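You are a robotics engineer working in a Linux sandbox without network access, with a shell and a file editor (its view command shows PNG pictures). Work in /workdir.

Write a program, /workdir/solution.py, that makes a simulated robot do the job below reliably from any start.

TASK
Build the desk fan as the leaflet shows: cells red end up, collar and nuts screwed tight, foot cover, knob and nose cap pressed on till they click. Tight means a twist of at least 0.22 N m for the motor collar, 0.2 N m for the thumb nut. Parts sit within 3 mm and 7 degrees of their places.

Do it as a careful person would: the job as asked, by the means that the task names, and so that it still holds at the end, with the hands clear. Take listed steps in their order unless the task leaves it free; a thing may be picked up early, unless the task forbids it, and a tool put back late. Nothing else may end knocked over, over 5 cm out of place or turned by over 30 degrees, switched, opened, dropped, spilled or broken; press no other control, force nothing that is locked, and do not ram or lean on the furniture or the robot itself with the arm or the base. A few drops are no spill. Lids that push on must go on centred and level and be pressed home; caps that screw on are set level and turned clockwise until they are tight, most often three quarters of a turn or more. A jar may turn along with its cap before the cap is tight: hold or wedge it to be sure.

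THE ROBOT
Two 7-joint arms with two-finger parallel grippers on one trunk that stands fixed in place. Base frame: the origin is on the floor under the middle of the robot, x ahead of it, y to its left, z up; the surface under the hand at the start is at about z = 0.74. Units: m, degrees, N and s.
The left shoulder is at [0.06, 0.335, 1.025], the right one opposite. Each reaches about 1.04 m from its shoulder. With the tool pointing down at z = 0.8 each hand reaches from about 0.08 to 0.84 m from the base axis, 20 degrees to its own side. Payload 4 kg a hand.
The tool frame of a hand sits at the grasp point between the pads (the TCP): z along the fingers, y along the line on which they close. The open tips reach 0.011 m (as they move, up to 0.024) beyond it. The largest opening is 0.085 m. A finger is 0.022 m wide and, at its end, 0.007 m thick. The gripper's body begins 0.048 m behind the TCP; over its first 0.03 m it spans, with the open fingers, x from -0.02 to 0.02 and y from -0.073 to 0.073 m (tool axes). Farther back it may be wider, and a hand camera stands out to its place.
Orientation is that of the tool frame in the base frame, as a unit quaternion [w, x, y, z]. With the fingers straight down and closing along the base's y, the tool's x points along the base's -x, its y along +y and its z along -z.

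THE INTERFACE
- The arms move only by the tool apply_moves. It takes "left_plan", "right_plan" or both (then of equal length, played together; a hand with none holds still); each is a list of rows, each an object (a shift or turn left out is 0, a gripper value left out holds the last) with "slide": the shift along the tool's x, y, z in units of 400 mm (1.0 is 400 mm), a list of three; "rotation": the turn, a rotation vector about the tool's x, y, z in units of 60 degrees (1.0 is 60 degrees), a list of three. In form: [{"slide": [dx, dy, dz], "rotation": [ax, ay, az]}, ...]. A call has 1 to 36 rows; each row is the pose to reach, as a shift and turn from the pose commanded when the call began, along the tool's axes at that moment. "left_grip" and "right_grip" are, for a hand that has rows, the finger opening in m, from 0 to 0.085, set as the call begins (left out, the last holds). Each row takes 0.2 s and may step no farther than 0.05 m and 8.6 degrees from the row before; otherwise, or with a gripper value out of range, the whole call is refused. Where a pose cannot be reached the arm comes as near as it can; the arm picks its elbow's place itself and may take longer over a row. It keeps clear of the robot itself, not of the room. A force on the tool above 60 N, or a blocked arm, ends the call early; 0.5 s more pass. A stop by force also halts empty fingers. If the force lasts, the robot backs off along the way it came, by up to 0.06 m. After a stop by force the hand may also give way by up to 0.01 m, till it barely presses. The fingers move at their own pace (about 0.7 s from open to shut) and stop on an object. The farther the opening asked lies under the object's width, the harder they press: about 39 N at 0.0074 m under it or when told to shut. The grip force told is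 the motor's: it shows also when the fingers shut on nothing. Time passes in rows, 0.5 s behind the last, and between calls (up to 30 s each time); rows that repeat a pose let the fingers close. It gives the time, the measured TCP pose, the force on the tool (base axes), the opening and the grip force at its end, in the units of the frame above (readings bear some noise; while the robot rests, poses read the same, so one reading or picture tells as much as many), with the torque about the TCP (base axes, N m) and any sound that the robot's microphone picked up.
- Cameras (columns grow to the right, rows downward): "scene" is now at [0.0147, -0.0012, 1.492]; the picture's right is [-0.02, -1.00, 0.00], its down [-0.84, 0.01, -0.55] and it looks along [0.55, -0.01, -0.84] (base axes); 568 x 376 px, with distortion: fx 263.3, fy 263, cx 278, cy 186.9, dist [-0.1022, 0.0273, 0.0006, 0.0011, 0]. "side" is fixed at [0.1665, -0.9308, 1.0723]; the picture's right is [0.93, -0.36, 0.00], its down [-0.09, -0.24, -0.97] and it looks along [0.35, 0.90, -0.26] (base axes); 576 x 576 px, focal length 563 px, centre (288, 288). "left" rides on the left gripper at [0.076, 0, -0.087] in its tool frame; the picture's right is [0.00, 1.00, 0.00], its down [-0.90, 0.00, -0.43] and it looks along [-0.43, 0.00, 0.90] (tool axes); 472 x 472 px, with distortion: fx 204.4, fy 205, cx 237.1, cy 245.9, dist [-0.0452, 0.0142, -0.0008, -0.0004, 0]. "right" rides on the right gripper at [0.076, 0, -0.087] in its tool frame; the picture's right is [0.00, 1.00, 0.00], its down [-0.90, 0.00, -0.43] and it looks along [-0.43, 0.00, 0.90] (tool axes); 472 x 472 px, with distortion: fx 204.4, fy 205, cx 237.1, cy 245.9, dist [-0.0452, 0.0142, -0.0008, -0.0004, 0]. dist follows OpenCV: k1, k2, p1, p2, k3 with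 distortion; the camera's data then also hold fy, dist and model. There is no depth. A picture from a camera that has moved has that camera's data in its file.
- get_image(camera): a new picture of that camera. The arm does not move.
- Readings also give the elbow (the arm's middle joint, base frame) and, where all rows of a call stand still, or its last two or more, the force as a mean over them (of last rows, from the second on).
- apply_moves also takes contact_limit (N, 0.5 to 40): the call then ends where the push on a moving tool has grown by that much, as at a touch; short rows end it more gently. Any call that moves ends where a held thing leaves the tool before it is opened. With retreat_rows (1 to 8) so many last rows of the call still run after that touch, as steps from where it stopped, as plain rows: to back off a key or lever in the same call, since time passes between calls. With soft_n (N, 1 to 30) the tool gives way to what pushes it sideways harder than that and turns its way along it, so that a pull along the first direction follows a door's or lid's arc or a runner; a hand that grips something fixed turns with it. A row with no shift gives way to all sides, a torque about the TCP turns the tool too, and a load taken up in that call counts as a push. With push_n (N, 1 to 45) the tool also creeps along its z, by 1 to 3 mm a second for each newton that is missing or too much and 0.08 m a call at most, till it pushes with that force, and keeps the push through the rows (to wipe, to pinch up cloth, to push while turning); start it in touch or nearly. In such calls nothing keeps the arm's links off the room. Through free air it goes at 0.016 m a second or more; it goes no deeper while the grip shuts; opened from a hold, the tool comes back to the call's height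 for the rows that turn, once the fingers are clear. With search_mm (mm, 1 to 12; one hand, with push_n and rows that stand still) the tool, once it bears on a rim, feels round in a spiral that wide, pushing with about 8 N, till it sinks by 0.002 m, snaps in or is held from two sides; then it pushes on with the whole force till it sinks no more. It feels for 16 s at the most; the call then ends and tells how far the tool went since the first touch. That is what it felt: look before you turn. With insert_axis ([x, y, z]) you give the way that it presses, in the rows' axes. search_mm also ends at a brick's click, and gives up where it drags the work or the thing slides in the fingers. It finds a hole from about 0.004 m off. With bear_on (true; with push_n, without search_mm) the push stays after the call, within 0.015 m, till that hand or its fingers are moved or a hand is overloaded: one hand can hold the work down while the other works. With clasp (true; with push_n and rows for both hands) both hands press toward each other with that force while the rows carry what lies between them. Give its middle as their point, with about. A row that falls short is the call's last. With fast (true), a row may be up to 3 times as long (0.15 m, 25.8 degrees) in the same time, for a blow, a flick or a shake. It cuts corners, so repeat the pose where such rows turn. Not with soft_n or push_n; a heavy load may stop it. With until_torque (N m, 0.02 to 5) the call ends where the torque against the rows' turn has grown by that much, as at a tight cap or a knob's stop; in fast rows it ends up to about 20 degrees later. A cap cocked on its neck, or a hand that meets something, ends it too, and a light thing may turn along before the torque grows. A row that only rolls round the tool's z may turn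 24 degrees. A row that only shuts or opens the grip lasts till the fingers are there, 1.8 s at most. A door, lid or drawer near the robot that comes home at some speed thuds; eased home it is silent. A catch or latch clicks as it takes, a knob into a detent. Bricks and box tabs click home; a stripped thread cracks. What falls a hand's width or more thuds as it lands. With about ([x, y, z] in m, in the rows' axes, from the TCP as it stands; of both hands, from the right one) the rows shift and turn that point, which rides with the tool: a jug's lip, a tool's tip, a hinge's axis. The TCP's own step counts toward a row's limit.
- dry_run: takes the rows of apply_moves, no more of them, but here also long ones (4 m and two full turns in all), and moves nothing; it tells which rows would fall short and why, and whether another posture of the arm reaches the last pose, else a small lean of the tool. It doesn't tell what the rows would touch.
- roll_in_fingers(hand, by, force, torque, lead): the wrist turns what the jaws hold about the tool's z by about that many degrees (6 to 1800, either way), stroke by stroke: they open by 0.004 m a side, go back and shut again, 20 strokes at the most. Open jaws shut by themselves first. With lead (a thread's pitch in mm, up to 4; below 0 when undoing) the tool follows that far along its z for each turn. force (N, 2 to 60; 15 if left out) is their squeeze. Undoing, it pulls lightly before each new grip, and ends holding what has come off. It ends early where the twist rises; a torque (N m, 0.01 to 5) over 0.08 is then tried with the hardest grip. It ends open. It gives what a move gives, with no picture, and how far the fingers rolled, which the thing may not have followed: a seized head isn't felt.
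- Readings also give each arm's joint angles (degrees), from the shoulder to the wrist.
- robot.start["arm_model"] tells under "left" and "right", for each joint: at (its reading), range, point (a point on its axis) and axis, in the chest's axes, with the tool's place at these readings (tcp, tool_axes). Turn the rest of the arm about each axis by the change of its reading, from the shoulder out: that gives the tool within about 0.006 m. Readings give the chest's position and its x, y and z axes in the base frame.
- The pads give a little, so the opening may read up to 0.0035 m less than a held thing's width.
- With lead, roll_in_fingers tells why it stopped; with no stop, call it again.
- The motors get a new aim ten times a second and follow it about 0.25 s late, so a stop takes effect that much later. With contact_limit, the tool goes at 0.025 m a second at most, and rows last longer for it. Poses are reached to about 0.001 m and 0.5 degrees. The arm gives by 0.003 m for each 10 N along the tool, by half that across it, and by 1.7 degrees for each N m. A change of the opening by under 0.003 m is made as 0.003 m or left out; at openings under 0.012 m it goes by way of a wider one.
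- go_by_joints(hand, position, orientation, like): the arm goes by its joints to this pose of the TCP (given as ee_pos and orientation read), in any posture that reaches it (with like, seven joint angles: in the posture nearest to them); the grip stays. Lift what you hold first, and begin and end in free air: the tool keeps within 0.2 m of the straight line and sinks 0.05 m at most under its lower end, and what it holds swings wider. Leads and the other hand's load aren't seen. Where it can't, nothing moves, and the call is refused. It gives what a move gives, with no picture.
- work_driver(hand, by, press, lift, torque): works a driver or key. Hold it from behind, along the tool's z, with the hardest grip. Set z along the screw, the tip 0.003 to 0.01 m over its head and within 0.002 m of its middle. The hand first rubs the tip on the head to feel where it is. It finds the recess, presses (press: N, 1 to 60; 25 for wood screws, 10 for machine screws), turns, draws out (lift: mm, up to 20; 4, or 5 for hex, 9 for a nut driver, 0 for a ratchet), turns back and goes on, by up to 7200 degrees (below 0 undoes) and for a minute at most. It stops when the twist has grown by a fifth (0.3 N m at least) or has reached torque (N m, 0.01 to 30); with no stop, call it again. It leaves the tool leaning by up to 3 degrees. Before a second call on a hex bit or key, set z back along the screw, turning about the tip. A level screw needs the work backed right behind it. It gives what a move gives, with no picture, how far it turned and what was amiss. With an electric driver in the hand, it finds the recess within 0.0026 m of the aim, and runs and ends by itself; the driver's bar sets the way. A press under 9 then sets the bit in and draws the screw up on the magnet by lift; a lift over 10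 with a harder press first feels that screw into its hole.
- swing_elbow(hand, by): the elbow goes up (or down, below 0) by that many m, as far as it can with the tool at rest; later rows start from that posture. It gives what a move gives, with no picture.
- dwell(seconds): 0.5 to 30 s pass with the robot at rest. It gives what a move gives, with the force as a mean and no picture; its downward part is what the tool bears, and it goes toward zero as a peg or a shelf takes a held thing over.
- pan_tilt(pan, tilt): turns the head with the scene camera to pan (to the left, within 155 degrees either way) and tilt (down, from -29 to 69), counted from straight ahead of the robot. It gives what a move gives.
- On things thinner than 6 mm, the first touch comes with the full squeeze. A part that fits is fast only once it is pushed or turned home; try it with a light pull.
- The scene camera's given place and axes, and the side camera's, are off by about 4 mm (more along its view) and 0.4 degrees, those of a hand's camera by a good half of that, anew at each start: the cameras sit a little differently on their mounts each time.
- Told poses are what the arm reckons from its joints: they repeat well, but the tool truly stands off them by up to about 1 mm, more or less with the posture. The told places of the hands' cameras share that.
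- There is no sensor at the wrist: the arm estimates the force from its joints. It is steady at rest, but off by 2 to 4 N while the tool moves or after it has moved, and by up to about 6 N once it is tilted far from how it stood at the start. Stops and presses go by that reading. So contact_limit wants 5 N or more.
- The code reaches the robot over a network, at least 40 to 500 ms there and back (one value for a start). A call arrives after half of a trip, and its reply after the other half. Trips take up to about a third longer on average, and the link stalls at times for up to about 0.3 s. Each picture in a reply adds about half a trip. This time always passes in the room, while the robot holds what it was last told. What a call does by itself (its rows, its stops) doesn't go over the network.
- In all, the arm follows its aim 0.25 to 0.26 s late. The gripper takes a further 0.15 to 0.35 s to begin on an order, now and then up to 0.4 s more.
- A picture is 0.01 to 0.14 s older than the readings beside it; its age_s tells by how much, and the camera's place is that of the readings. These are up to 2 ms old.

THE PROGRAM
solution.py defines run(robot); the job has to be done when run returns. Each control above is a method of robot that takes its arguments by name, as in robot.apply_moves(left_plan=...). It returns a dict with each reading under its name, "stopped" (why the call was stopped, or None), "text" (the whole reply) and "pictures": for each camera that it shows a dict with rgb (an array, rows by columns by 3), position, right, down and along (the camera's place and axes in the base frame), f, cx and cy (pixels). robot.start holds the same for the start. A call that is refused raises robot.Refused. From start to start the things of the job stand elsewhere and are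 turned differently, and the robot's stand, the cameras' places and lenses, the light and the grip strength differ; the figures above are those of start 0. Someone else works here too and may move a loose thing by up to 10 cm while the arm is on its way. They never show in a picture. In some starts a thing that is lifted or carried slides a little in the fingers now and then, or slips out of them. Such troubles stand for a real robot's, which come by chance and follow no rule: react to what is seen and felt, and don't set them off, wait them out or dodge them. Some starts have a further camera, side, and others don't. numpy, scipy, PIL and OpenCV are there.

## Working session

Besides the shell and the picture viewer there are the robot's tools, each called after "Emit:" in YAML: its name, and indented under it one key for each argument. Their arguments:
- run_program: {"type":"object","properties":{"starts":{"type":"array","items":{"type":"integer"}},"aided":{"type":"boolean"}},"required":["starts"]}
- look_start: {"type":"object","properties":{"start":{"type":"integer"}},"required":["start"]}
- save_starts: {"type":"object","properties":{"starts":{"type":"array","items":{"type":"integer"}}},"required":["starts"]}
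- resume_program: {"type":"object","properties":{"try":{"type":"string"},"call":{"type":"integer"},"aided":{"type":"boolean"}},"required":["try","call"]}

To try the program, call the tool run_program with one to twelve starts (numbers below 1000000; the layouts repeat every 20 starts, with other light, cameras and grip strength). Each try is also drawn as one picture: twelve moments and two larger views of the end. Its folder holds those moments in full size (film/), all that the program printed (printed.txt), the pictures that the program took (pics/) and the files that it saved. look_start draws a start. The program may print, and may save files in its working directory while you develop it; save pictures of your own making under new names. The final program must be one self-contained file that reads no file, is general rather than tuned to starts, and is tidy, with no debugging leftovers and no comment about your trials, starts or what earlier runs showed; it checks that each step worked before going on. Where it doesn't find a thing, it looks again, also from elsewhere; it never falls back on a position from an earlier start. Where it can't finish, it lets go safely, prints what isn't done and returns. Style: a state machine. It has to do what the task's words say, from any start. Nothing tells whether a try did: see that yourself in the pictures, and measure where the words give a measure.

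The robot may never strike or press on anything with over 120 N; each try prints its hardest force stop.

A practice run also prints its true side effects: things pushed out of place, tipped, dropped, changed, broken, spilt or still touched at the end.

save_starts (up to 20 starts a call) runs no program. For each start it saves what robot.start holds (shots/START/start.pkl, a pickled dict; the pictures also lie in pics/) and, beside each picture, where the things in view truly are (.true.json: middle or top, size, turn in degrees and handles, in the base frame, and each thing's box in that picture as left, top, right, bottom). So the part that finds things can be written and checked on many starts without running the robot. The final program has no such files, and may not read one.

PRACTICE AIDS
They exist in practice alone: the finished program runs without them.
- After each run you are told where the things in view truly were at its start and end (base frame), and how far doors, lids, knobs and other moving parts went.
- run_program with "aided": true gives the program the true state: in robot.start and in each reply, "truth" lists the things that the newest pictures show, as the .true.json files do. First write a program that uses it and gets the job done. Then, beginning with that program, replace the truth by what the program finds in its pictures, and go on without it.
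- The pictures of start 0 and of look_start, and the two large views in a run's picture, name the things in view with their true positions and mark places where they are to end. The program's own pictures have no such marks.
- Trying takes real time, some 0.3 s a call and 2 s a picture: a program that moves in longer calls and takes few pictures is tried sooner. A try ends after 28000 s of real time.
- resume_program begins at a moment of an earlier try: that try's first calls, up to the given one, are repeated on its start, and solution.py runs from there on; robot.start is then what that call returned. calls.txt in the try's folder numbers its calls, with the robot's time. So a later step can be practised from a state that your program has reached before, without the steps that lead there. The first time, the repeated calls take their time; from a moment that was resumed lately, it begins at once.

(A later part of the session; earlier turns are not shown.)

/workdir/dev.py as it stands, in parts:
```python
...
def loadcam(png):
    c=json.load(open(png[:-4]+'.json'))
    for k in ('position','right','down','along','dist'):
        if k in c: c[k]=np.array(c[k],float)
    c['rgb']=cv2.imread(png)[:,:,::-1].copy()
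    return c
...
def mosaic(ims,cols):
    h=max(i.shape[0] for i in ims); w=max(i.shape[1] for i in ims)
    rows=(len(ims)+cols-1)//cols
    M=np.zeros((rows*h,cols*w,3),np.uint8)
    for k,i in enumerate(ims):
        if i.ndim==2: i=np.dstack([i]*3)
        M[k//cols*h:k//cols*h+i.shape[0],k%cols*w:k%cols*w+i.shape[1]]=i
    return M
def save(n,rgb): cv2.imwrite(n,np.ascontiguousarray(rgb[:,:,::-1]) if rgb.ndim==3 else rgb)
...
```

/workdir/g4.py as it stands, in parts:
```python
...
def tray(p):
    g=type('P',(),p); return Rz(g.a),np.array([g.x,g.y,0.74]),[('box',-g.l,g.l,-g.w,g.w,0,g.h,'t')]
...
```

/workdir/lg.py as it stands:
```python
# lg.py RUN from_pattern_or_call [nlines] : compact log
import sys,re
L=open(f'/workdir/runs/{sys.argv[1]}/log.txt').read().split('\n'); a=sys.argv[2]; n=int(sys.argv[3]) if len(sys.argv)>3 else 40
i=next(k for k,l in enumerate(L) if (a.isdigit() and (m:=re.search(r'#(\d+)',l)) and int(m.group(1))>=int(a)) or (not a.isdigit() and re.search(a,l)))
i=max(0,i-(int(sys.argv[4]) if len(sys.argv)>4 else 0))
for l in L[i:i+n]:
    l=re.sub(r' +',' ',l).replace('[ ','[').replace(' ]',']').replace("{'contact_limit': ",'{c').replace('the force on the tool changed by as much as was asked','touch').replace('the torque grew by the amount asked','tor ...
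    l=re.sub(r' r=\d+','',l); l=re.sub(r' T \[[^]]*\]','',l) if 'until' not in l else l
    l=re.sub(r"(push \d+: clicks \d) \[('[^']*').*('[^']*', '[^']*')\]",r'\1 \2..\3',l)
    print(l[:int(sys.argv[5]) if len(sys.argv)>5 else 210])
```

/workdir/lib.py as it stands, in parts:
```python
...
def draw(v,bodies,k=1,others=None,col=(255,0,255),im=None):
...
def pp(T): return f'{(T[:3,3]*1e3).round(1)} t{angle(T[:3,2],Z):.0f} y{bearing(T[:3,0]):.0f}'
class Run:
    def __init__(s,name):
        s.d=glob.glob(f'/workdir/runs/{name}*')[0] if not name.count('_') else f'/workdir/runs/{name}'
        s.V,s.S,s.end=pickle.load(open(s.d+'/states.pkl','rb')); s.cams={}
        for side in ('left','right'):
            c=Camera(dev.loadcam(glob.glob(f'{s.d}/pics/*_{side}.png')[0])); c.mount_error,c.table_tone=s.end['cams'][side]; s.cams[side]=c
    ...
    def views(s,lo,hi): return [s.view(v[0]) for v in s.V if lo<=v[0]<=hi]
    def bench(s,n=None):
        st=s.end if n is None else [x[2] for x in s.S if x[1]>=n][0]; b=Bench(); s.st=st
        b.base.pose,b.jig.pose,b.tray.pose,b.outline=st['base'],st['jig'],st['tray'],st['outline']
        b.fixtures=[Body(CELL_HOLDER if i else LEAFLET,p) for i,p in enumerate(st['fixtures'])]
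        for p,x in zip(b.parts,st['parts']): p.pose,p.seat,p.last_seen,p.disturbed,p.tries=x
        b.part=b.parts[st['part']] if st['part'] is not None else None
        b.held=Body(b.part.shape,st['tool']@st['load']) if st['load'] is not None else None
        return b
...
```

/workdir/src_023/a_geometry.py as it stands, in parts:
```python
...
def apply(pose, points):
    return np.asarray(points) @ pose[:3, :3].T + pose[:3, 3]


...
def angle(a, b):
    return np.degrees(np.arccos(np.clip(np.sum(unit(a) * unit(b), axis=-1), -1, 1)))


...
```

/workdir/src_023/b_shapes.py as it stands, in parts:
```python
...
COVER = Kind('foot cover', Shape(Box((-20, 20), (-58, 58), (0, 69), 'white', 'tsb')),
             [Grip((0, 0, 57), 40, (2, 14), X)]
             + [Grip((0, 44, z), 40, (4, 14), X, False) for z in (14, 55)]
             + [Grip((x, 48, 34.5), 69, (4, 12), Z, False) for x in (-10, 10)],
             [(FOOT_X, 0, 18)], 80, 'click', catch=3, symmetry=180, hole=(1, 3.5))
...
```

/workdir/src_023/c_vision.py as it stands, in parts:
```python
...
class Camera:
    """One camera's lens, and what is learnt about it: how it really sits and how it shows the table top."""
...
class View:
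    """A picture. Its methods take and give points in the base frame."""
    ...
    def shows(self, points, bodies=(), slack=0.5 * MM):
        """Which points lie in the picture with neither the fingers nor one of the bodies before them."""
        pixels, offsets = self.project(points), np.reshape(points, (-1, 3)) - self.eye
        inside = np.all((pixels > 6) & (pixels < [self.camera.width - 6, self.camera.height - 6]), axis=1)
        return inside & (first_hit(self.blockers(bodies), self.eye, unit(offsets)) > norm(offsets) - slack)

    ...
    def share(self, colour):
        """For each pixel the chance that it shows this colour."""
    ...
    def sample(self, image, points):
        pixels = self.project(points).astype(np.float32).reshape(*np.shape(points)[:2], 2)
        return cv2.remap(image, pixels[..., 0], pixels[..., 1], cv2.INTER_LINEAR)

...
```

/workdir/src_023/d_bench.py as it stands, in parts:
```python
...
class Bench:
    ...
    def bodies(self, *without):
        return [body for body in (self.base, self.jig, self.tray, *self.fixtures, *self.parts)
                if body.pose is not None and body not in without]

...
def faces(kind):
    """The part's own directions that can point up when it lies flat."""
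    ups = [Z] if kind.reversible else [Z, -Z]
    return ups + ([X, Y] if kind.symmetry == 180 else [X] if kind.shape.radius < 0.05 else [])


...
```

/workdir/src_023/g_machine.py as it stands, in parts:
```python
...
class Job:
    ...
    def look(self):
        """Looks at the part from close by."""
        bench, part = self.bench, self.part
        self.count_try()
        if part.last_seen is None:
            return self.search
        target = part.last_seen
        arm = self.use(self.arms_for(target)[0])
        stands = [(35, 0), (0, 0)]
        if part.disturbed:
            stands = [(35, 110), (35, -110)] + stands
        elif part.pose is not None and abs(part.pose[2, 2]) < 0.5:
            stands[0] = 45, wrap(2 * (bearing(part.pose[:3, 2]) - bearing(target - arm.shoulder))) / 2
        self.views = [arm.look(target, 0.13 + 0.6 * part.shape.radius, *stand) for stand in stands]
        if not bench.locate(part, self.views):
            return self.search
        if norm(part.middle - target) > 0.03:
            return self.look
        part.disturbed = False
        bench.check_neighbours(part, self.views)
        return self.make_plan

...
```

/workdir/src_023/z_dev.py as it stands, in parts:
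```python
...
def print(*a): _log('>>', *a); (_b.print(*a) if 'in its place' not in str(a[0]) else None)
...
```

View /workdir/v/a.png

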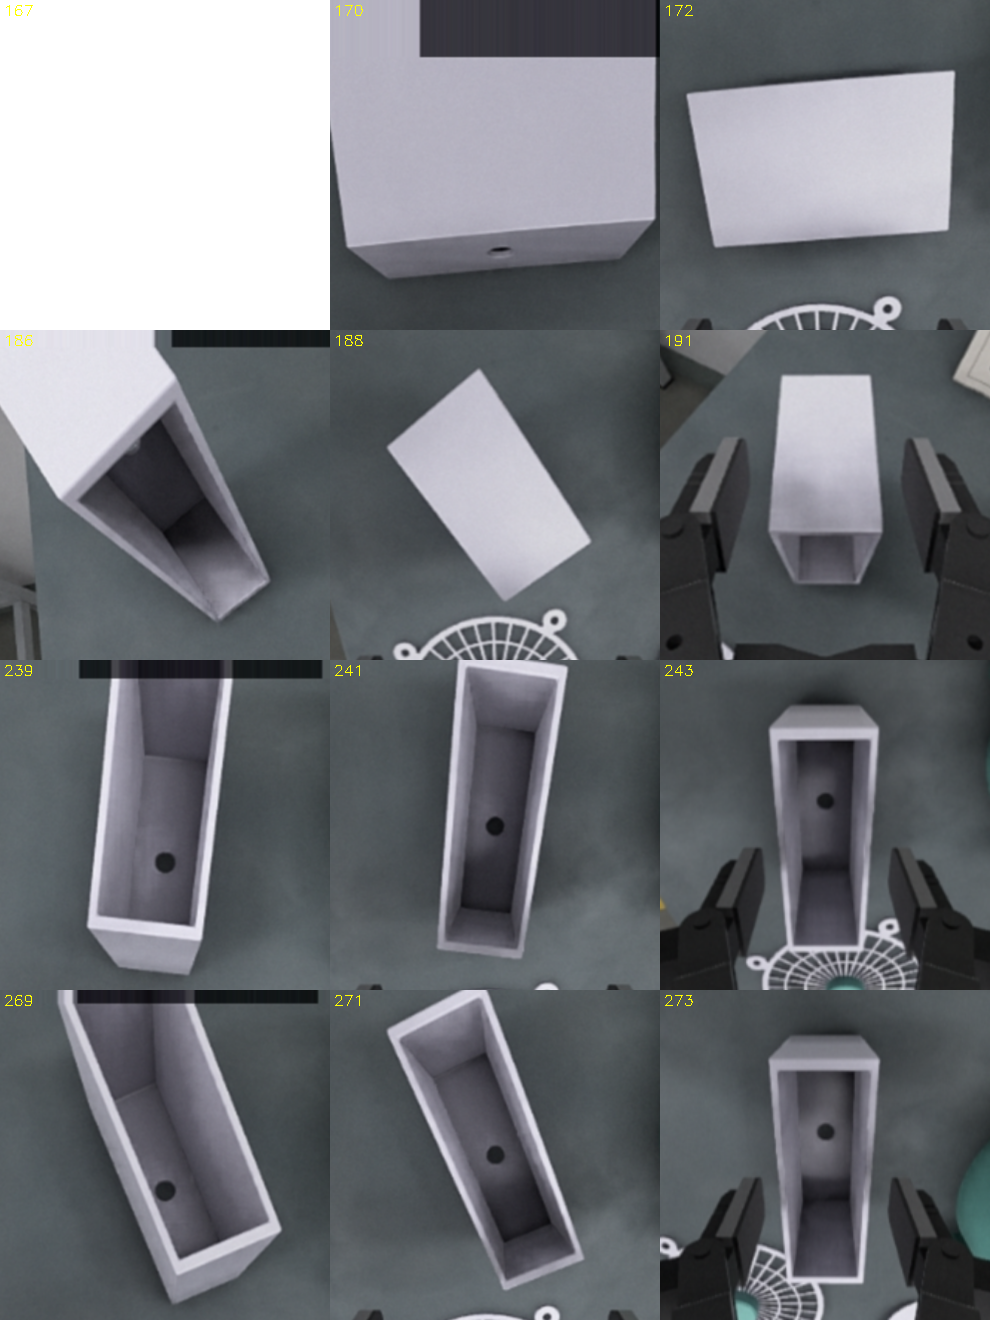

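```bash
cd /workdir; cat > /tmp/a.py <<'E'
exec(open('lib.py').read())
import os
out=[]
for d in sorted(glob.glob('runs/02[123]_*')):
    if not os.path.exists(d+'/states.pkl'): continue
    try: r=Run(d.split('/')[1])
    except Exception as e: print(d,e); continue
    ci=[p.kind for p in Bench().parts].index(COVER); last=None; k=0
    for name,n,st in r.S:
        if st['part']!=ci: continue
        if name=='look': last=n
        if name=='make_plan' and last is not None and k<4:
            k+=1
            pose=st['parts'][ci][0]
            for v in r.views(last+1,n):
                for end in (0,1):
                    c=apply(pose,(0,0,.069*end)); a=angle(pose[:3,2]*(2*end-1),v.eye-c)
                    if a<78 and v.shows(c[None]).all():
                        g=np.stack(np.meshgrid(np.linspace(-.024,.024,49),np.linspace(-.062,.062,125),indexing='ij'),-1)
                        P=apply(pose,np.dstack([g,np.full(g.shape[:2],.069*end)]))
                        im=v.sample(v.rgb,P); sh=v.shows(P).reshape(P.shape[:2]); im[~sh]=(255,0,255)
                        out.append((d[5:].replace('start',''),v.n,a,im,pose,end))
pickle.dump(out,open('/tmp/faces.pkl','wb')); print(len(out))
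ims=[]
for i,(d,n,a,im,_,e) in enumerate(out):
    x=np.zeros((62,127,3),np.uint8); x[13:,:125]=im.clip(0,255); cv2.putText(x,f'{i} {d} {a:.0f}',(0,10),0,0.36,(255,255,0),1); ims.append(x)
dev.save('v/a.png',dev.mosaic(ims,10))
E
python /tmp/a.py
```

```text
65
```

View /workdir/v/a.png

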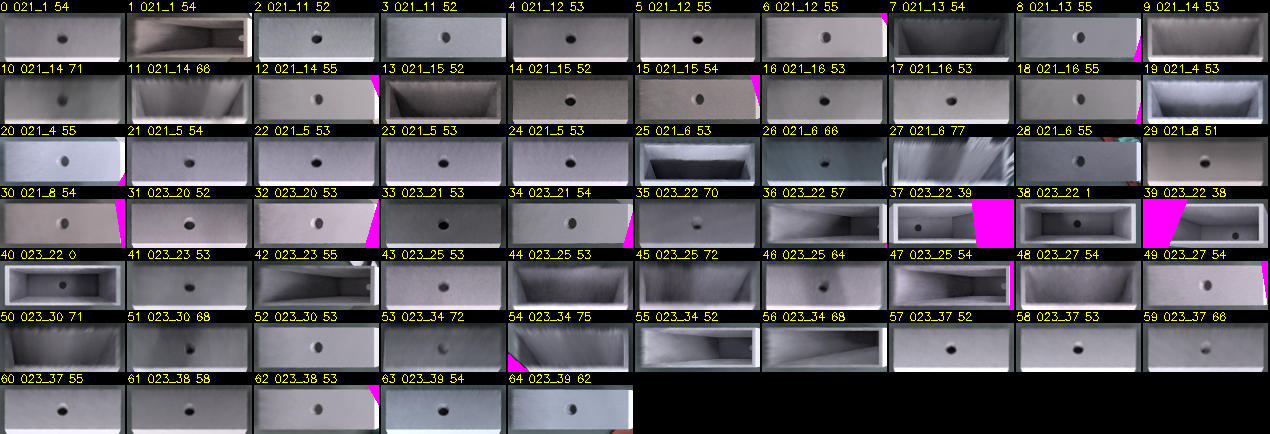

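```bash
cd /workdir; cat > /tmp/a.py <<'E'
exec(open('lib.py').read())
out=pickle.load(open('/tmp/faces.pkl','rb'))
opn={1,7,9,11,13,19,25,27,36,37,38,39,40,42,44,45,47,48,50,54,55,56}
from scipy.ndimage import map_coordinates
res=[]
for i,(d,n,a,im,_,e) in enumerate(out):
    L=np.log(cv2.GaussianBlur(im,(0,0),0.6).mean(2)+4)
    def ring(r): 
        t=np.radians(np.arange(0,360,30)); return map_coordinates(L,[24+r*np.cos(t),62+r*np.sin(t)],order=1)
    m,ar,far=ring(1.4),ring(9.1),ring(14)
    res.append((i in opn,round(float(np.median(ar)-np.median(m)),2),round(float(np.ptp(ar)),2),round(float(np.ptp(far)),2),round(float(np.min(ar)-np.median(m)),2),round(a),i))
for x in sorted(res): print(x)
E
python /tmp/a.py | awk 'NR<=10 || NR>=40'
```

```text
(False, 0.05, 0.1, 0.22, 0.02, 70, 35)
(False, 0.12, 0.13, 0.19, 0.05, 66, 59)
(False, 0.19, 0.2, 0.25, 0.06, 72, 53)
(False, 0.38, 0.15, 0.24, 0.3, 66, 26)
(False, 0.58, 0.46, 0.52, 0.39, 68, 51)
(False, 0.6, 0.18, 0.3, 0.49, 64, 46)
(False, 0.7, 0.26, 0.31, 0.48, 71, 10)
(False, 0.75, 0.02, 0.02, 0.74, 62, 64)
(False, 0.79, 0.05, 0.06, 0.77, 55, 20)
(False, 0.86, 0.05, 0.05, 0.82, 54, 30)
(False, 1.62, 0.11, 0.18, 1.57, 53, 24)
(False, 1.65, 0.15, 0.23, 1.56, 52, 14)
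(False, 1.81, 0.1, 0.21, 1.77, 53, 22)
(False, 2.05, 0.13, 0.18, 1.99, 53, 33)
(True, -0.12, 0.42, 1.11, -0.24, 54, 1)
(True, -0.08, 0.39, 0.48, -0.26, 72, 45)
(True, -0.08, 0.73, 1.18, -0.22, 54, 47)
(True, -0.06, 0.36, 0.64, -0.18, 68, 56)
(True, -0.05, 0.17, 0.35, -0.11, 71, 50)
(True, -0.05, 0.33, 1.01, -0.1, 55, 42)
(True, -0.05, 0.92, 1.35, -0.66, 57, 36)
(True, -0.04, 0.48, 0.82, -0.22, 52, 13)
(True, -0.03, 0.48, 0.71, -0.16, 53, 44)
(True, -0.03, 0.64, 0.98, -0.35, 39, 37)
(True, -0.02, 0.3, 0.46, -0.18, 54, 7)
(True, -0.02, 0.79, 1.04, -0.61, 53, 19)
(True, -0.01, 0.22, 0.32, -0.14, 54, 48)
(True, -0.01, 1.52, 1.63, -0.42, 53, 25)
(True, 0.0, 0.16, 0.29, -0.1, 66, 11)
(True, -0.0, 0.46, 1.11, -0.3, 52, 55)
(True, 0.01, 0.2, 0.27, -0.07, 75, 54)
(True, 0.02, 0.25, 0.47, -0.06, 77, 27)
(True, 0.02, 0.27, 0.47, -0.13, 53, 9)
(True, 0.07, 0.65, 0.78, -0.25, 38, 39)
(True, 0.84, 0.35, 0.78, 0.64, 0, 40)
(True, 1.13, 0.63, 0.91, 0.73, 1, 38)
```

```bash
cd /workdir; for d in runs/023_*; do awk -v d=${d#runs/023_start} '/^[A-Z_]+ /{k=$2" "$3} /^   load/{prev=cur; cur=$0} /slid\? True/{getline x; gsub(/ +/," ",x); gsub(/ +/," ",base); print d,k,"|",substr(base,6,95),"=>",substr(x,6,95)} /^CARRY/{base=cur}' $d/log.txt; done | sed 's/TRUTH//g; s/tilt[^=]*=>/=>/; s/tilt.*//; s/w 0\.[0-9]*//g' | grep -v "^22"
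```

```text
23 foot cover |  [0.6 1.3 5.5] [ 0.1 -0.5 -0.2]  [ 0.77 238. ]  d=[ 0.4 -0.7 -1.7] =>  [1.6 0.5 8.3] [-0.2 -0.2 -0.5]  [ 0.58 239. ]  d=[-0.3 -3.1 -2.1] 
23 thumb nut |  [ 0.1 0.4 18.8] [ 0.1 -0.1 -0.4]  [ 0.46 75. ]  d=[ 31.5 -201.2 0.1] =>  [ 0.1 0.3 22.8] [ 0.1 -0.2 -0.4]  [ 0.32 68. ]  d=[265.4 119.2 101.9] 
27 foot cover |  [ 4.2 -1.6 10.8] [-0.6 -0.2 0.1]  [ 0.82 221. ]  d=[ 0.2 1.2 -1.7] =>  [ 5.9 -0.6 11.1] [-0.5 -0.3 0.1]  [ 0.88 225. ]  d=[-0.6 -0.8 -0.5] 
30 foot cover |  [ 4.7 0.4 10.7] [ 0.6 -0.3 -0.2]  [ 0.91 223. ]  d=[ 0.2 0.5 -1.2] =>  [5.7 1.4 9.9] [ 0.6 -0.5 -0.3]  [ 0.85 222. ]  d=[ 1.4 1.3 -0.5] 
37 foot cover |  [ 2.3 -0.9 3.5] [-0.1 0.2 -0.4]  [ 0.44 239. ]  d=[-1. 2.1 -1. ] =>  [ 0.8 -1.3 5.3] [-1. 1.3 0.4]  [ 0.67 238. ]  d=[0.7 2.4 2.2] 
39 foot cover |  [-0.6 1.3 5. ] [ 0.1 0.3 -0.1]  [ 0.93 175. ]  d=[ 0.3 -1. -1.3] =>  [0.9 1.1 5.4] [ 0.2 0.2 -0.3]  [ 0.86 176. ]  d=[ 0.8 -0.1 -0.6] 
```

```bash
cd /workdir; python lg.py 023_start31 SURVEY 32 0 250
```

```text
SURVEY #0 t=0 
 swing {'hand': 'left', 'by': 0.016644035661745188} None [54.1, 57.9, 13.7, 57.7, 8.7, 66.0, -101.0]
 mount 59.1s [659.8 11.9 740.3] 0.07 [0.79 3644.] [2.5 2.1 -4.9] [-0. 0.07 0.1] [-0.07 0.03 4.75]
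 swing {'hand': 'left', 'by': 0.03980963203470125} None [2.8, 59.1, -15.2, 56.2, -6.9, 66.5, 101.0]
 swing {'hand': 'right', 'by': 0.0601196446157268} None [4.9, 60.0, -15.8, 54.2, -6.3, 67.6, 100.5]
 mount 63.5s [661.4 10. 740.9] 0.04 [0.7 3638.] [1.7 1. -3.7] [0.17 0.03 0.18] [-0.07 0.05 4.84]
 swing {'hand': 'right', 'by': 0.029761938732128262} None [58.3, 58.8, 19.7, 56.8, 3.3, 66.0, -97.9]
 search drum 5.3s: [708.7 209. 739.7] t0.2 y5 c0.87 e0.77 n1918 h0 m0.67
 search front guard 5.3s: [595.9 383.1 739.2] t0.1 y90 c0.98 e0.85 n2557 h0 m0.83
 search rotor 7.7s: [494.6 210.2 739.7] t0.0 y0 c0.79 e0.91 n154 h0 m0.72
 search foot cover 147.3s: [849.1 390.9 759.9] t90.0 y-136 c0.96 e0.91 n360 h0 m0.87 | [855.5 570. 740.] t0.0 y-180 c0.84 e0.68 n111 h0 m0.57 | [859.4 90.1 740.] t0.0 y3 c0.73 e0.71 n118 h0 m0.52
 search cell 13.5s: 
 search speed switch 15.1s: 
 search motor 7.3s: [655.5 -165.1 744.] t0.1 y0 c0.75 e0.55 n445 h0 m0.41
 search motor collar 6.1s: [723.6 -171.9 744.1] t0.0 y-0 c0.77 e0.67 n180 h0 m0.51
 search speed knob 2.6s: 
 search bush 2.5s: [582.4 -156. 743.6] t0.0 y0 c0.73 e0.73 n259 h0 m0.53 | [566.4 -286.7 743.9] t0.0 y-0 c0.73 e0.73 n267 h0 m0.53 | [576.1 -219.6 743.8] t0.0 y0 c0.71 e0.72 n266 h0 m0.51 | [554. -356.7 744.] t0.0 y0 c0.70 e0.70 n210 h0 m0.49
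 search thumb nut 4.5s: [498.5 -278. 743.9] t0.0 y-0 c0.79 e0.70 n352 h0 m0.55 | [515. -147.1 743.7] t0.0 y-0 c0.80 e0.68 n262 h0 m0.54 | [503.7 -213.2 743.8] t0.0 y0 c0.78 e0.70 n342 h0 m0.54 | [487.6 -348.9 743.8] t0.0 y-0 c0.77 e0.68 n350 h0 m0.53
 search nose cap 5.2s: [645.3 -235.2 758.1] t0.0 y0 c0.55 e0.66 n25 h-0.5 m0.34
LOOK motor #42 t=120 
 search motor 2.1s: [654.8 -165. 744.1] t0.1 y-0 c0.80 e0.46 n217 h0 m0.37
 locate motor [655. -165. 744.1] t0.2 y-0 c0.79 e0.46 n217 h0 m0.37 TRUTH d=[1.9 0. 0.1] tilt 0 yaw -100.0 z [0.744, 0.8]
MAKE_PLAN motor #46 t=155 
 plan 4.3s right seat 0 cost 0.7 w28 tip [0. 0. 13.] | lean 0 tw -46 op 42 fall 0.0 c 0.1 [655. -165. 744.1] t0.2 y150 | lean 0 tw 0 op 42 fall 3.2 c 0.3 [661.4 10. 750.9] t0.0 y-150
PICK motor #46 t=155 
 still True [654.8 -165.1 744.1] t0.3 y150 c0.81 e0.63 n129 h0 m0.51 TRUTH d=[1.7 -0.1 0.1] tilt 0 yaw -100.0 z [0.744, 0.8]
 #49 11 {c8} [654.9 -165.5 780.] w 0.0425 F [0.7, -1.2, 0.3] 
 load [-0.5 0.2 18.1] [-0. -0.3 -0.1] w 0.0281 [0.6 129.] TRUTH d=[1.5 -0.4 0.1] tilt 0 yaw -100.0 z [0.744, 0.8]
CARRY motor #52 t=167 
 load [-0.7 0.7 18.1] [0.1 -0.3 -0.1] w 0.0281 [0.55 121.] TRUTH d=[1.4 -0.2 0.5] tilt 1 yaw -40.0 z [0.779, 0.835]
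 slid? False 0.6s
 load [-0.7 0.7 18.1] [0.1 -0.3 -0.1] w 0.0281 [0.55 121.] TRUTH d=[1.4 -0.2 0.5] tilt 1 yaw -40.0 z [0.779, 0.835]
```

```bash
cd /workdir; cat > /tmp/a.py <<'E'
exec(open('lib.py').read())
r=Run('023_start31'); b=r.bench(42)
print([pp(f.pose) for f in b.fixtures], pp(b.tray.pose))
vs=[v for v in r.views(0,42) if v.camera is r.cams['right']][-4:]
ims=[draw(v,b.bodies())[:400] for v in vs]
ims+=[np.dstack([v.share('dark'),v.share('tray'),v.share('blue')])[:400]*255 for v in vs[:2]]
dev.save('v/a.png',dev.mosaic([i.astype(np.uint8) for i in ims],3))
E
python /tmp/a.py
```

```text
['[ 542.7 -379.9  740. ] t25 y-30'] [ 606.2 -262.   740. ] t0 y-8
```

View /workdir/v/a.png

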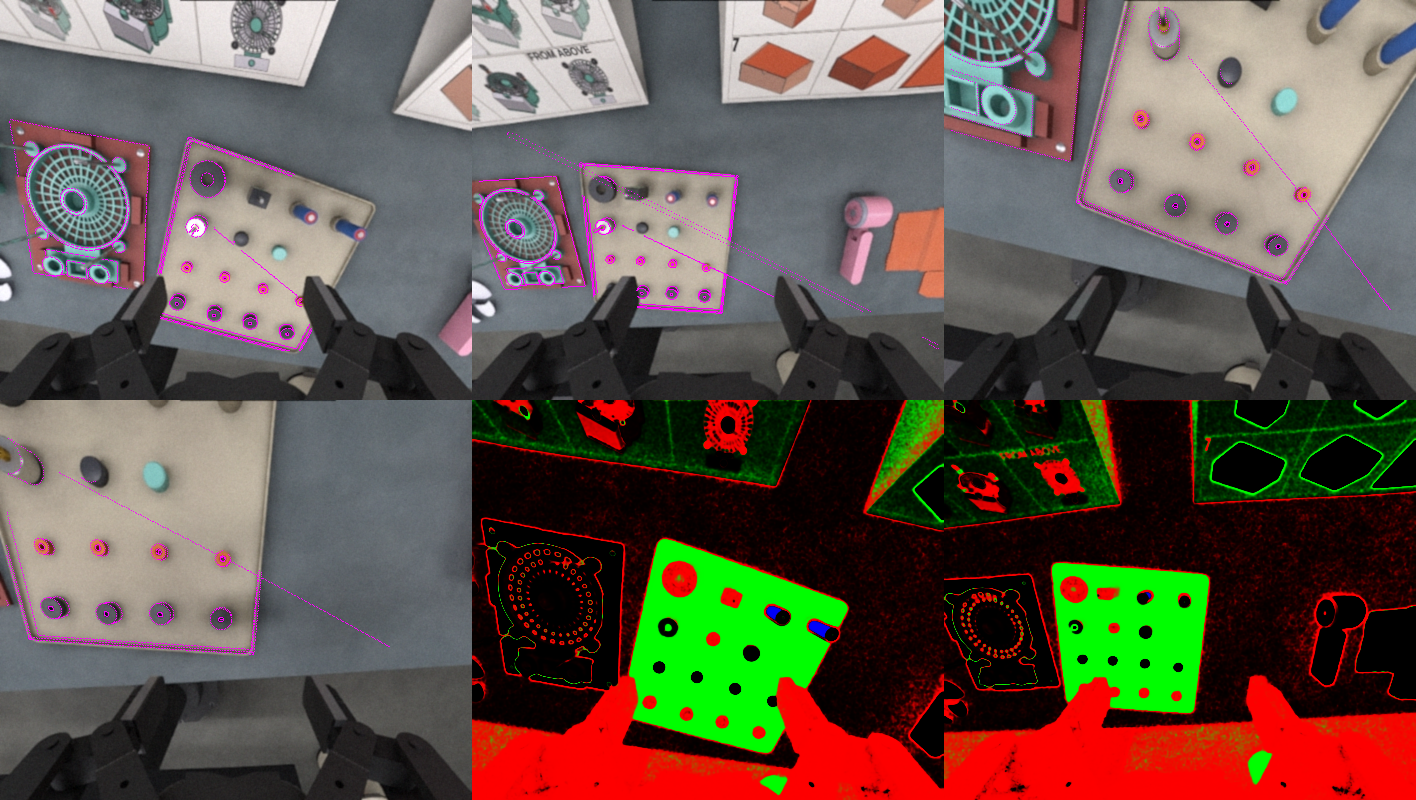

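```bash
cd /workdir; cat t3.py; cat > /tmp/a.py <<'E'
exec(open('lib.py').read())
import os
for s in range(20):
    T=json.load(open(glob.glob(f'shots/{s}/pics/*scene*.true.json')[0]))
    T=T if isinstance(T,list) else T.get('things',T)
    print(s,[(t['name'][:14],np.round(t.get('centre',t.get('middle')),2).tolist(),t.get('yaw')) for t in T if 'leaf' in t['name'] or 'jig' in t['name'] or 'tray' in t['name']])
ims=[]
for d in sorted(glob.glob('runs/023_*')):
    r=Run(d.split('/')[1]); b=r.bench(42); f=sorted(glob.glob(d+'/pics/*_scene.png'))[-1]; p=dev.loadcam(f); v=View(Camera(p),p)
    print(d,pp(b.fixtures[0].pose),pp(b.base.pose))
    im=draw(v,[b.fixtures[0],b.tray,b.jig]); cv2.putText(im,d[-2:],(3,15),0,0.5,(255,255,0),1); ims.append(im[:280,60:520])
dev.save('v/a.png',dev.mosaic(ims,3))
E
python /tmp/a.py
```

```text
exec(open('lib.py').read())
from multiprocessing import Pool
def one(a):
    f,gain=a
    p=dev.loadcam(f); p['rgb']=np.clip(p['rgb']*np.array(gain),0,255); v=View(Camera(p),p); b=Bench(); t=time.time(); ok=b.find_fixtures(v)
    return ok,v.camera.table_tone,[x.pose for x in b.bodies()[1:]]
fs=sorted(glob.glob('runs/01[07]*/pics/006_scene.png'))+sorted(glob.glob('shots/*/pics/000_scene.png'),key=lambda f:int(f.split('/')[1])%20)
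G=[(1,1,1),(.9,1,1.1),(1.1,1,.9),(1.25,1.25,1.25),(.7,.7,.7)]
with Pool(4) as P: R=P.map(one,[(f,g) for f in fs for g in G])
for i,f in enumerate(fs):
    r=R[i*5:i*5+5]
    sp=np.ptp([[*x[2][0][:2,3],*x[2][1][:2,3],x[2][2][0,3]] for x in r if x[0]],axis=0)*1e3 if any(x[0] for x in r) else ''
    print(f.split('/')[1],''.join('.' if x[0] else 'X' for x in r),r[0][1],*[f'{(T[:2,3]*1e3).round()} {bearing(T[:3,0]):.0f}' for T in r[0][2]],np.round(sp) if len(sp) and max(sp)>8 else '')
0 []
1 []
2 []
3 []
4 []
5 []
6 []
7 []
8 []
9 []
10 []
11 []
12 []
13 []
14 []
15 []
16 []
17 []
18 []
19 []
runs/023_start20 [ 735.5 -101.   740. ] t25 y0 [559.6 -90.1 739.8] t0 y-0
runs/023_start21 [ 761.3 -117.1  740. ] t25 y6 [609.2 -89.5 741.3] t0 y-0
runs/023_start22 [696.2  32.8 740. ] t25 y-6 [510.4 -89.8 739.4] t0 y-0
runs/023_start23 [ 886.7 -160.7  740. ] t25 y2 [659.7 -38.9 740. ] t0 y0
runs/023_start25 [794.1  74.2 740. ] t25 y-10 [609.1 -40.3 740.8] t0 y0
runs/023_start27 [ 874.  -216.5  740. ] t25 y0 [ 659.2 -191.   739.9] t0 y-0
runs/023_start30 [ 842.5 -223.6  740. ] t25 y-10 [ 659.8 -140.1  740.2] t0 y0
runs/023_start31 [ 542.7 -379.9  740. ] t25 y-30 [661.4  10.  740.9] t0 y0
runs/023_start34 [872.4 -54.2 740. ] t25 y-4 [ 660.4 -140.7  740.4] t0 y-0
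runs/023_start37 [710.4   8.4 740. ] t25 y-4 [560.7 -39.  740.1] t0 y0
runs/023_start38 [759.8 -94.4 740. ] t25 y-4 [ 558.2 -190.1  742.9] t0 y-0
runs/023_start39 [ 828.  -164.8  740. ] t25 y2 [608.9 -88.5 740.6] t0 y1
```

View /workdir/v/a.png

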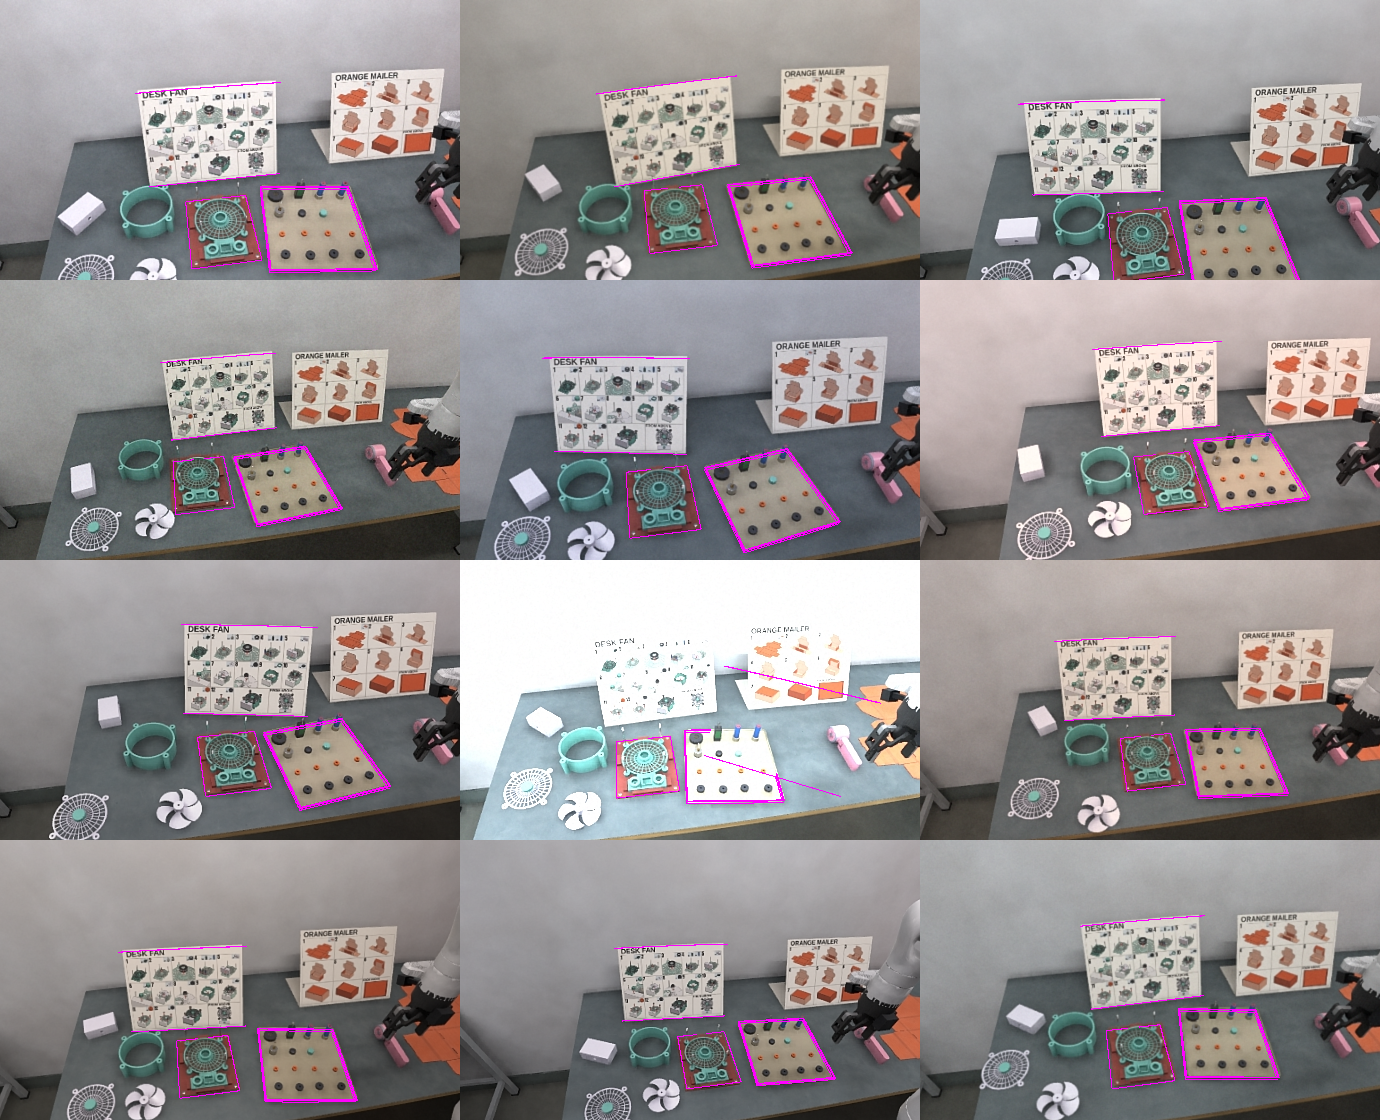

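```bash
cd /workdir; ls runs/023_start31/pics | head -8; cat > /tmp/a.py <<'E'
exec(open('lib.py').read())
for d in sorted(glob.glob('runs/02[13]_*')):
    m=lambda f:int(cv2.imread(f).mean())
    sat=lambda f:(cv2.imread(f).min(2)>250).mean()
    fs=sorted(glob.glob(d+'/pics/*_scene.png')); hs=sorted(glob.glob(d+'/pics/*_left.png')+glob.glob(d+'/pics/*_right.png'))
    M=np.array([m(f) for f in hs[:150]])
    print(d[5:],[m(f) for f in fs],'hands',M.min(),int(np.median(M)),M.max(),(M>1.35*np.median(M)).sum(),(M<0.7*np.median(M)).sum())
print([ (f.split('/')[1],int(cv2.imread(f).mean())) for f in sorted(glob.glob('shots/*/pics/000_scene.png'))])
E
python /tmp/a.py; cat runs/023_start31/pics/00[0-9]_scene.json | head -c 900
```

```text
000_left.json
000_left.png
000_right.json
000_right.png
000_scene.json
000_scene.png
000_side.json
000_side.png
021_start1 [137, 139] hands 79 105 133 0 0
021_start11 [120, 121] hands 62 88 120 1 0
021_start12 [121, 130] hands 75 98 135 1 0
021_start13 [119, 119] hands 60 87 111 0 1
021_start14 [105, 108] hands 74 96 131 1 0
021_start15 [124, 127] hands 65 86 113 0 0
021_start16 [110, 112] hands 64 84 107 0 0
021_start4 [131, 142] hands 75 100 147 1 0
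021_start5 [114, 119] hands 74 87 111 0 0
021_start6 [122, 126] hands 84 104 136 0 0
021_start8 [110, 114] hands 65 87 114 0 0
021_start9 [117, 119] hands 59 78 105 0 0
023_start20 [130, 136] hands 77 103 133 0 0
023_start21 [108, 116] hands 54 87 119 1 1
023_start22 [129, 132] hands 67 89 127 1 0
023_start23 [117, 117] hands 68 91 114 0 0
023_start25 [112, 117] hands 63 83 114 1 0
023_start27 [133, 136] hands 68 92 131 4 0
023_start30 [112, 114] hands 73 94 121 0 0
023_start31 [196, 199] hands 82 100 127 0 0
023_start34 [111, 119] hands 67 98 130 0 1
023_start37 [112, 111] hands 59 83 110 0 0
023_start38 [106, 116] hands 67 87 104 0 0
023_start39 [119, 117] hands 63 93 116 0 1
[('0', 137), ('1', 137), ('10', 118), ('100', 119), ('101', 118), ('102', 136), ('103', 116), ('104', 119), ('105', 125), ('106', 104), ('107', 131), ('108', 115), ('109', 121), ('11', 120), ('110', 124), ('111', 121), ('112', 123), ('113', 138), ('114', 118), ('115', 137), ('116', 124), ('117', 138), ('118', 131), ('119', 136), ('12', 121), ('13', 119), ('14', 105), ('15', 124), ('16', 110), ('17', 110), ('18', 133), ('19', 132), ('2', 110), ('3', 129), ('4', 131), ('5', 114), ('6', 122), ('7', 110), ('8', 110), ('9', 117)]
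{"position": [0.0222, 0.0064, 1.502], "right": [0.0817, -0.9967, 0.0], "down": [-0.7551, -0.0619, -0.6527], "along": [0.6505, 0.0533, -0.7577], "f": 298.7, "cx": 278.0, "cy": 186.9, "fy": 298.4, "dist": [-0.1022, 0.0273, 0.0006, 0.0011, 0], "model": "radial", "age_s": 0.046}{"position": [0.0228, -0.0111, 1.5036], "right": [-0.1395, -0.9902, 0.0], "down": [-0.7366, 0.1038, -0.6683], "along": [0.6617, -0.0932, -0.7439], "f": 298.7, "cx": 278.0, "cy": 186.9, "fy": 298.4, "dist": [-0.1022, 0.0273, 0.0006, 0.0011, 0], "model": "radial", "age_s": 0.053}
```

Emit:
save_starts:
  starts: [300,301,302,303,304,305,306,307,308,309,310,311,312,313,314,315,316,317,318,319]

```text
shots/300: start.pkl, pics/000_scene.true.json, pics/000_right.true.json, pics/000_left.true.json, pics/000_side.true.json
shots/301: start.pkl, pics/000_scene.true.json, pics/000_right.true.json, pics/000_left.true.json, pics/000_side.true.json
shots/302: start.pkl, pics/000_scene.true.json, pics/000_right.true.json, pics/000_left.true.json, pics/000_side.true.json
shots/303: start.pkl, pics/000_scene.true.json, pics/000_right.true.json, pics/000_left.true.json, pics/000_side.true.json
shots/304: start.pkl, pics/000_scene.true.json, pics/000_right.true.json, pics/000_left.true.json, pics/000_side.true.json
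shots/305: start.pkl, pics/000_scene.true.json, pics/000_right.true.json, pics/000_left.true.json, pics/000_side.true.json
shots/306: start.pkl, pics/000_scene.true.json, pics/000_right.true.json, pics/000_left.true.json, pics/000_side.true.json
shots/307: start.pkl, pics/000_scene.true.json, pics/000_right.true.json, pics/000_left.true.json, pics/000_side.true.json
shots/308: start.pkl, pics/000_scene.true.json, pics/000_right.true.json, pics/000_left.true.json, pics/000_side.true.json
shots/309: start.pkl, pics/000_scene.true.json, pics/000_right.true.json, pics/000_left.true.json, pics/000_side.true.json
shots/310: start.pkl, pics/000_scene.true.json, pics/000_right.true.json, pics/000_left.true.json, pics/000_side.true.json
shots/311: start.pkl, pics/000_scene.true.json, pics/000_right.true.json, pics/000_left.true.json, pics/000_side.true.json
shots/312: start.pkl, pics/000_scene.true.json, pics/000_right.true.json, pics/000_left.true.json, pics/000_side.true.json
shots/313: start.pkl, pics/000_scene.true.json, pics/000_right.true.json, pics/000_left.true.json, pics/000_side.true.json
shots/314: start.pkl, pics/000_scene.true.json, pics/000_right.true.json, pics/000_left.true.json, pics/000_side.true.json
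shots/315: start.pkl, pics/000_scene.true.json, pics/000_right.true.json, pics/000_left.true.json, pics/000_side.true.json
shots/316: start.pkl, pics/000_scene.true.json, pics/000_right.true.json, pics/000_left.true.json, pics/000_side.true.json
shots/317: start.pkl, pics/000_scene.true.json, pics/000_right.true.json, pics/000_left.true.json, pics/000_side.true.json
shots/318: start.pkl, pics/000_scene.true.json, pics/000_right.true.json, pics/000_left.true.json, pics/000_side.true.json
shots/319: start.pkl, pics/000_scene.true.json, pics/000_right.true.json, pics/000_left.true.json, pics/000_side.true.json
```

Emit:
save_starts:
  starts: [320,321,322,323,324,325,326,327,328,329,330,331,332,333,334,335,336,337,338,339]

```text
shots/320: start.pkl, pics/000_scene.true.json, pics/000_right.true.json, pics/000_left.true.json, pics/000_side.true.json
shots/321: start.pkl, pics/000_scene.true.json, pics/000_right.true.json, pics/000_left.true.json, pics/000_side.true.json
shots/322: start.pkl, pics/000_scene.true.json, pics/000_right.true.json, pics/000_left.true.json, pics/000_side.true.json
shots/323: start.pkl, pics/000_scene.true.json, pics/000_right.true.json, pics/000_left.true.json, pics/000_side.true.json
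shots/324: start.pkl, pics/000_scene.true.json, pics/000_right.true.json, pics/000_left.true.json, pics/000_side.true.json
shots/325: start.pkl, pics/000_scene.true.json, pics/000_right.true.json, pics/000_left.true.json, pics/000_side.true.json
shots/326: start.pkl, pics/000_scene.true.json, pics/000_right.true.json, pics/000_left.true.json, pics/000_side.true.json
shots/327: start.pkl, pics/000_scene.true.json, pics/000_right.true.json, pics/000_left.true.json, pics/000_side.true.json
shots/328: start.pkl, pics/000_scene.true.json, pics/000_right.true.json, pics/000_left.true.json, pics/000_side.true.json
shots/329: start.pkl, pics/000_scene.true.json, pics/000_right.true.json, pics/000_left.true.json, pics/000_side.true.json
shots/330: start.pkl, pics/000_scene.true.json, pics/000_right.true.json, pics/000_left.true.json, pics/000_side.true.json
shots/331: start.pkl, pics/000_scene.true.json, pics/000_right.true.json, pics/000_left.true.json, pics/000_side.true.json
shots/332: start.pkl, pics/000_scene.true.json, pics/000_right.true.json, pics/000_left.true.json, pics/000_side.true.json
shots/333: start.pkl, pics/000_scene.true.json, pics/000_right.true.json, pics/000_left.true.json, pics/000_side.true.json
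shots/334: start.pkl, pics/000_scene.true.json, pics/000_right.true.json, pics/000_left.true.json, pics/000_side.true.json
shots/335: start.pkl, pics/000_scene.true.json, pics/000_right.true.json, pics/000_left.true.json, pics/000_side.true.json
shots/336: start.pkl, pics/000_scene.true.json, pics/000_right.true.json, pics/000_left.true.json, pics/000_side.true.json
shots/337: start.pkl, pics/000_scene.true.json, pics/000_right.true.json, pics/000_left.true.json, pics/000_side.true.json
shots/338: start.pkl, pics/000_scene.true.json, pics/000_right.true.json, pics/000_left.true.json, pics/000_side.true.json
shots/339: start.pkl, pics/000_scene.true.json, pics/000_right.true.json, pics/000_left.true.json, pics/000_side.true.json
```

Emit:
save_starts:
  starts: [340,341,342,343,344,345,346,347,348,349,350,351,352,353,354,355,356,357,358,359]

```text
shots/340: start.pkl, pics/000_scene.true.json, pics/000_right.true.json, pics/000_left.true.json, pics/000_side.true.json
shots/341: start.pkl, pics/000_scene.true.json, pics/000_right.true.json, pics/000_left.true.json, pics/000_side.true.json
shots/342: start.pkl, pics/000_scene.true.json, pics/000_right.true.json, pics/000_left.true.json, pics/000_side.true.json
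shots/343: start.pkl, pics/000_scene.true.json, pics/000_right.true.json, pics/000_left.true.json, pics/000_side.true.json
shots/344: start.pkl, pics/000_scene.true.json, pics/000_right.true.json, pics/000_left.true.json, pics/000_side.true.json
shots/345: start.pkl, pics/000_scene.true.json, pics/000_right.true.json, pics/000_left.true.json, pics/000_side.true.json
shots/346: start.pkl, pics/000_scene.true.json, pics/000_right.true.json, pics/000_left.true.json, pics/000_side.true.json
shots/347: start.pkl, pics/000_scene.true.json, pics/000_right.true.json, pics/000_left.true.json, pics/000_side.true.json
shots/348: start.pkl, pics/000_scene.true.json, pics/000_right.true.json, pics/000_left.true.json, pics/000_side.true.json
shots/349: start.pkl, pics/000_scene.true.json, pics/000_right.true.json, pics/000_left.true.json, pics/000_side.true.json
shots/350: start.pkl, pics/000_scene.true.json, pics/000_right.true.json, pics/000_left.true.json, pics/000_side.true.json
shots/351: start.pkl, pics/000_scene.true.json, pics/000_right.true.json, pics/000_left.true.json, pics/000_side.true.json
shots/352: start.pkl, pics/000_scene.true.json, pics/000_right.true.json, pics/000_left.true.json, pics/000_side.true.json
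shots/353: start.pkl, pics/000_scene.true.json, pics/000_right.true.json, pics/000_left.true.json, pics/000_side.true.json
shots/354: start.pkl, pics/000_scene.true.json, pics/000_right.true.json, pics/000_left.true.json, pics/000_side.true.json
shots/355: start.pkl, pics/000_scene.true.json, pics/000_right.true.json, pics/000_left.true.json, pics/000_side.true.json
shots/356: start.pkl, pics/000_scene.true.json, pics/000_right.true.json, pics/000_left.true.json, pics/000_side.true.json
shots/357: start.pkl, pics/000_scene.true.json, pics/000_right.true.json, pics/000_left.true.json, pics/000_side.true.json
shots/358: start.pkl, pics/000_scene.true.json, pics/000_right.true.json, pics/000_left.true.json, pics/000_side.true.json
shots/359: start.pkl, pics/000_scene.true.json, pics/000_right.true.json, pics/000_left.true.json, pics/000_side.true.json
```

```bash
cd /workdir; cat > /tmp/a.py <<'E'
exec(open('lib.py').read())
for cam in ('scene','left','right','side'):
    fs=sorted(glob.glob(f'shots/*/pics/000_{cam}.png'))+sorted(glob.glob(f'runs/023*/pics/000_{cam}.png'))
    R=[]
    for f in fs:
        im=cv2.imread(f).astype(np.float32); g=im.mean(2)
        R.append((int(g.mean()),f.split('/')[1][-3:],round(float((im.max(2)>252).mean()),2),round(float(np.log(im[...,2].mean()/im[...,0].mean())),2),round(float(np.median(abs(g-cv2.GaussianBlur(g,(0,0),1.5)))),2),round(float(np.percentile(abs(cv2.Laplacian(cv2.GaussianBlur(g,(0,0),.7),-1)),99.5)/g.mean()*100))))
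    print(cam,len(R)); 
    for k in (0,3,4,5):
        S=sorted(R,key=lambda r:r[k]); print('  ',k,[(r[k],r[1]) for r in S[:4]],S[len(S)//2][k],[(r[k],r[1]) for r in S[-5:]])
E
python /tmp/a.py
```

```text
scene 112
   0 [(104, '106'), (104, '308'), (104, '321'), (104, '341')] 121 [(147, '325'), (148, '304'), (153, '317'), (157, '305'), (196, 't31')]
   3 [(-0.12, '303'), (-0.11, '102'), (-0.11, '6'), (-0.08, '356')] 0.03 [(0.13, '8'), (0.14, '354'), (0.15, '324'), (0.17, '105'), (0.17, '336')]
   4 [(0.73, '12'), (0.74, '327'), (0.75, 't38'), (0.76, '105')] 1.13 [(1.94, '7'), (1.95, '318'), (1.95, '334'), (1.96, '346'), (2.03, '319')]
   5 [(31, '116'), (32, '315'), (33, '1'), (33, '112')] 44 [(56, '9'), (56, 't30'), (57, '340'), (59, '335'), (61, '306')]
left 112
   0 [(74, '354'), (75, '15'), (75, 't21'), (76, '16')] 94 [(112, '3'), (113, '115'), (113, '18'), (118, '107'), (122, '352')]
   3 [(-0.19, '356'), (-0.14, '319'), (-0.13, '102'), (-0.13, '17')] 0.03 [(0.16, '110'), (0.17, '336'), (0.18, '15'), (0.2, '3'), (0.21, '10')]
   4 [(0.67, '321'), (0.68, '111'), (0.68, '2'), (0.69, '301')] 1.15 [(1.87, '333'), (1.89, '353'), (1.94, '17'), (1.96, '3'), (1.97, '343')]
   5 [(31, '315'), (32, '115'), (32, '304'), (33, '118')] 54 [(79, '346'), (80, '356'), (80, 't21'), (82, '15'), (83, '13')]
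right 112
   0 [(69, '18'), (70, '330'), (70, '359'), (75, '340')] 93 [(112, '317'), (113, '117'), (113, '347'), (116, '325'), (121, '345')]
   3 [(-0.08, '117'), (-0.08, '118'), (-0.06, '17'), (-0.05, '114')] 0.06 [(0.19, '336'), (0.21, '308'), (0.22, '1'), (0.22, '330'), (0.24, '15')]
   4 [(0.61, '352'), (0.67, '303'), (0.68, '326'), (0.68, '328')] 1.19 [(1.9, '308'), (1.91, 't37'), (1.92, '16'), (1.92, '338'), (1.93, '113')]
   5 [(25, '322'), (28, '9'), (29, '3'), (29, '303')] 49 [(75, '8'), (77, '336'), (77, '339'), (78, '319'), (79, '329')]
side 112
   0 [(96, 't37'), (101, '316'), (101, '336'), (101, 't21')] 119 [(144, '344'), (146, '337'), (147, '317'), (148, '343'), (153, '102')]
   3 [(-0.14, '356'), (-0.11, '314'), (-0.1, '117'), (-0.1, '319')] 0.03 [(0.14, '3'), (0.14, '324'), (0.15, '325'), (0.15, '336'), (0.15, '354')]
   4 [(0.62, '317'), (0.63, '8'), (0.67, '3'), (0.67, '337')] 1.11 [(1.97, '100'), (1.97, '353'), (1.98, '329'), (2.05, '358'), (2.06, 't20')]
   5 [(37, '337'), (40, '111'), (41, '317'), (41, '322')] 62 [(82, '353'), (83, '100'), (84, '112'), (84, '9'), (97, '318')]
```

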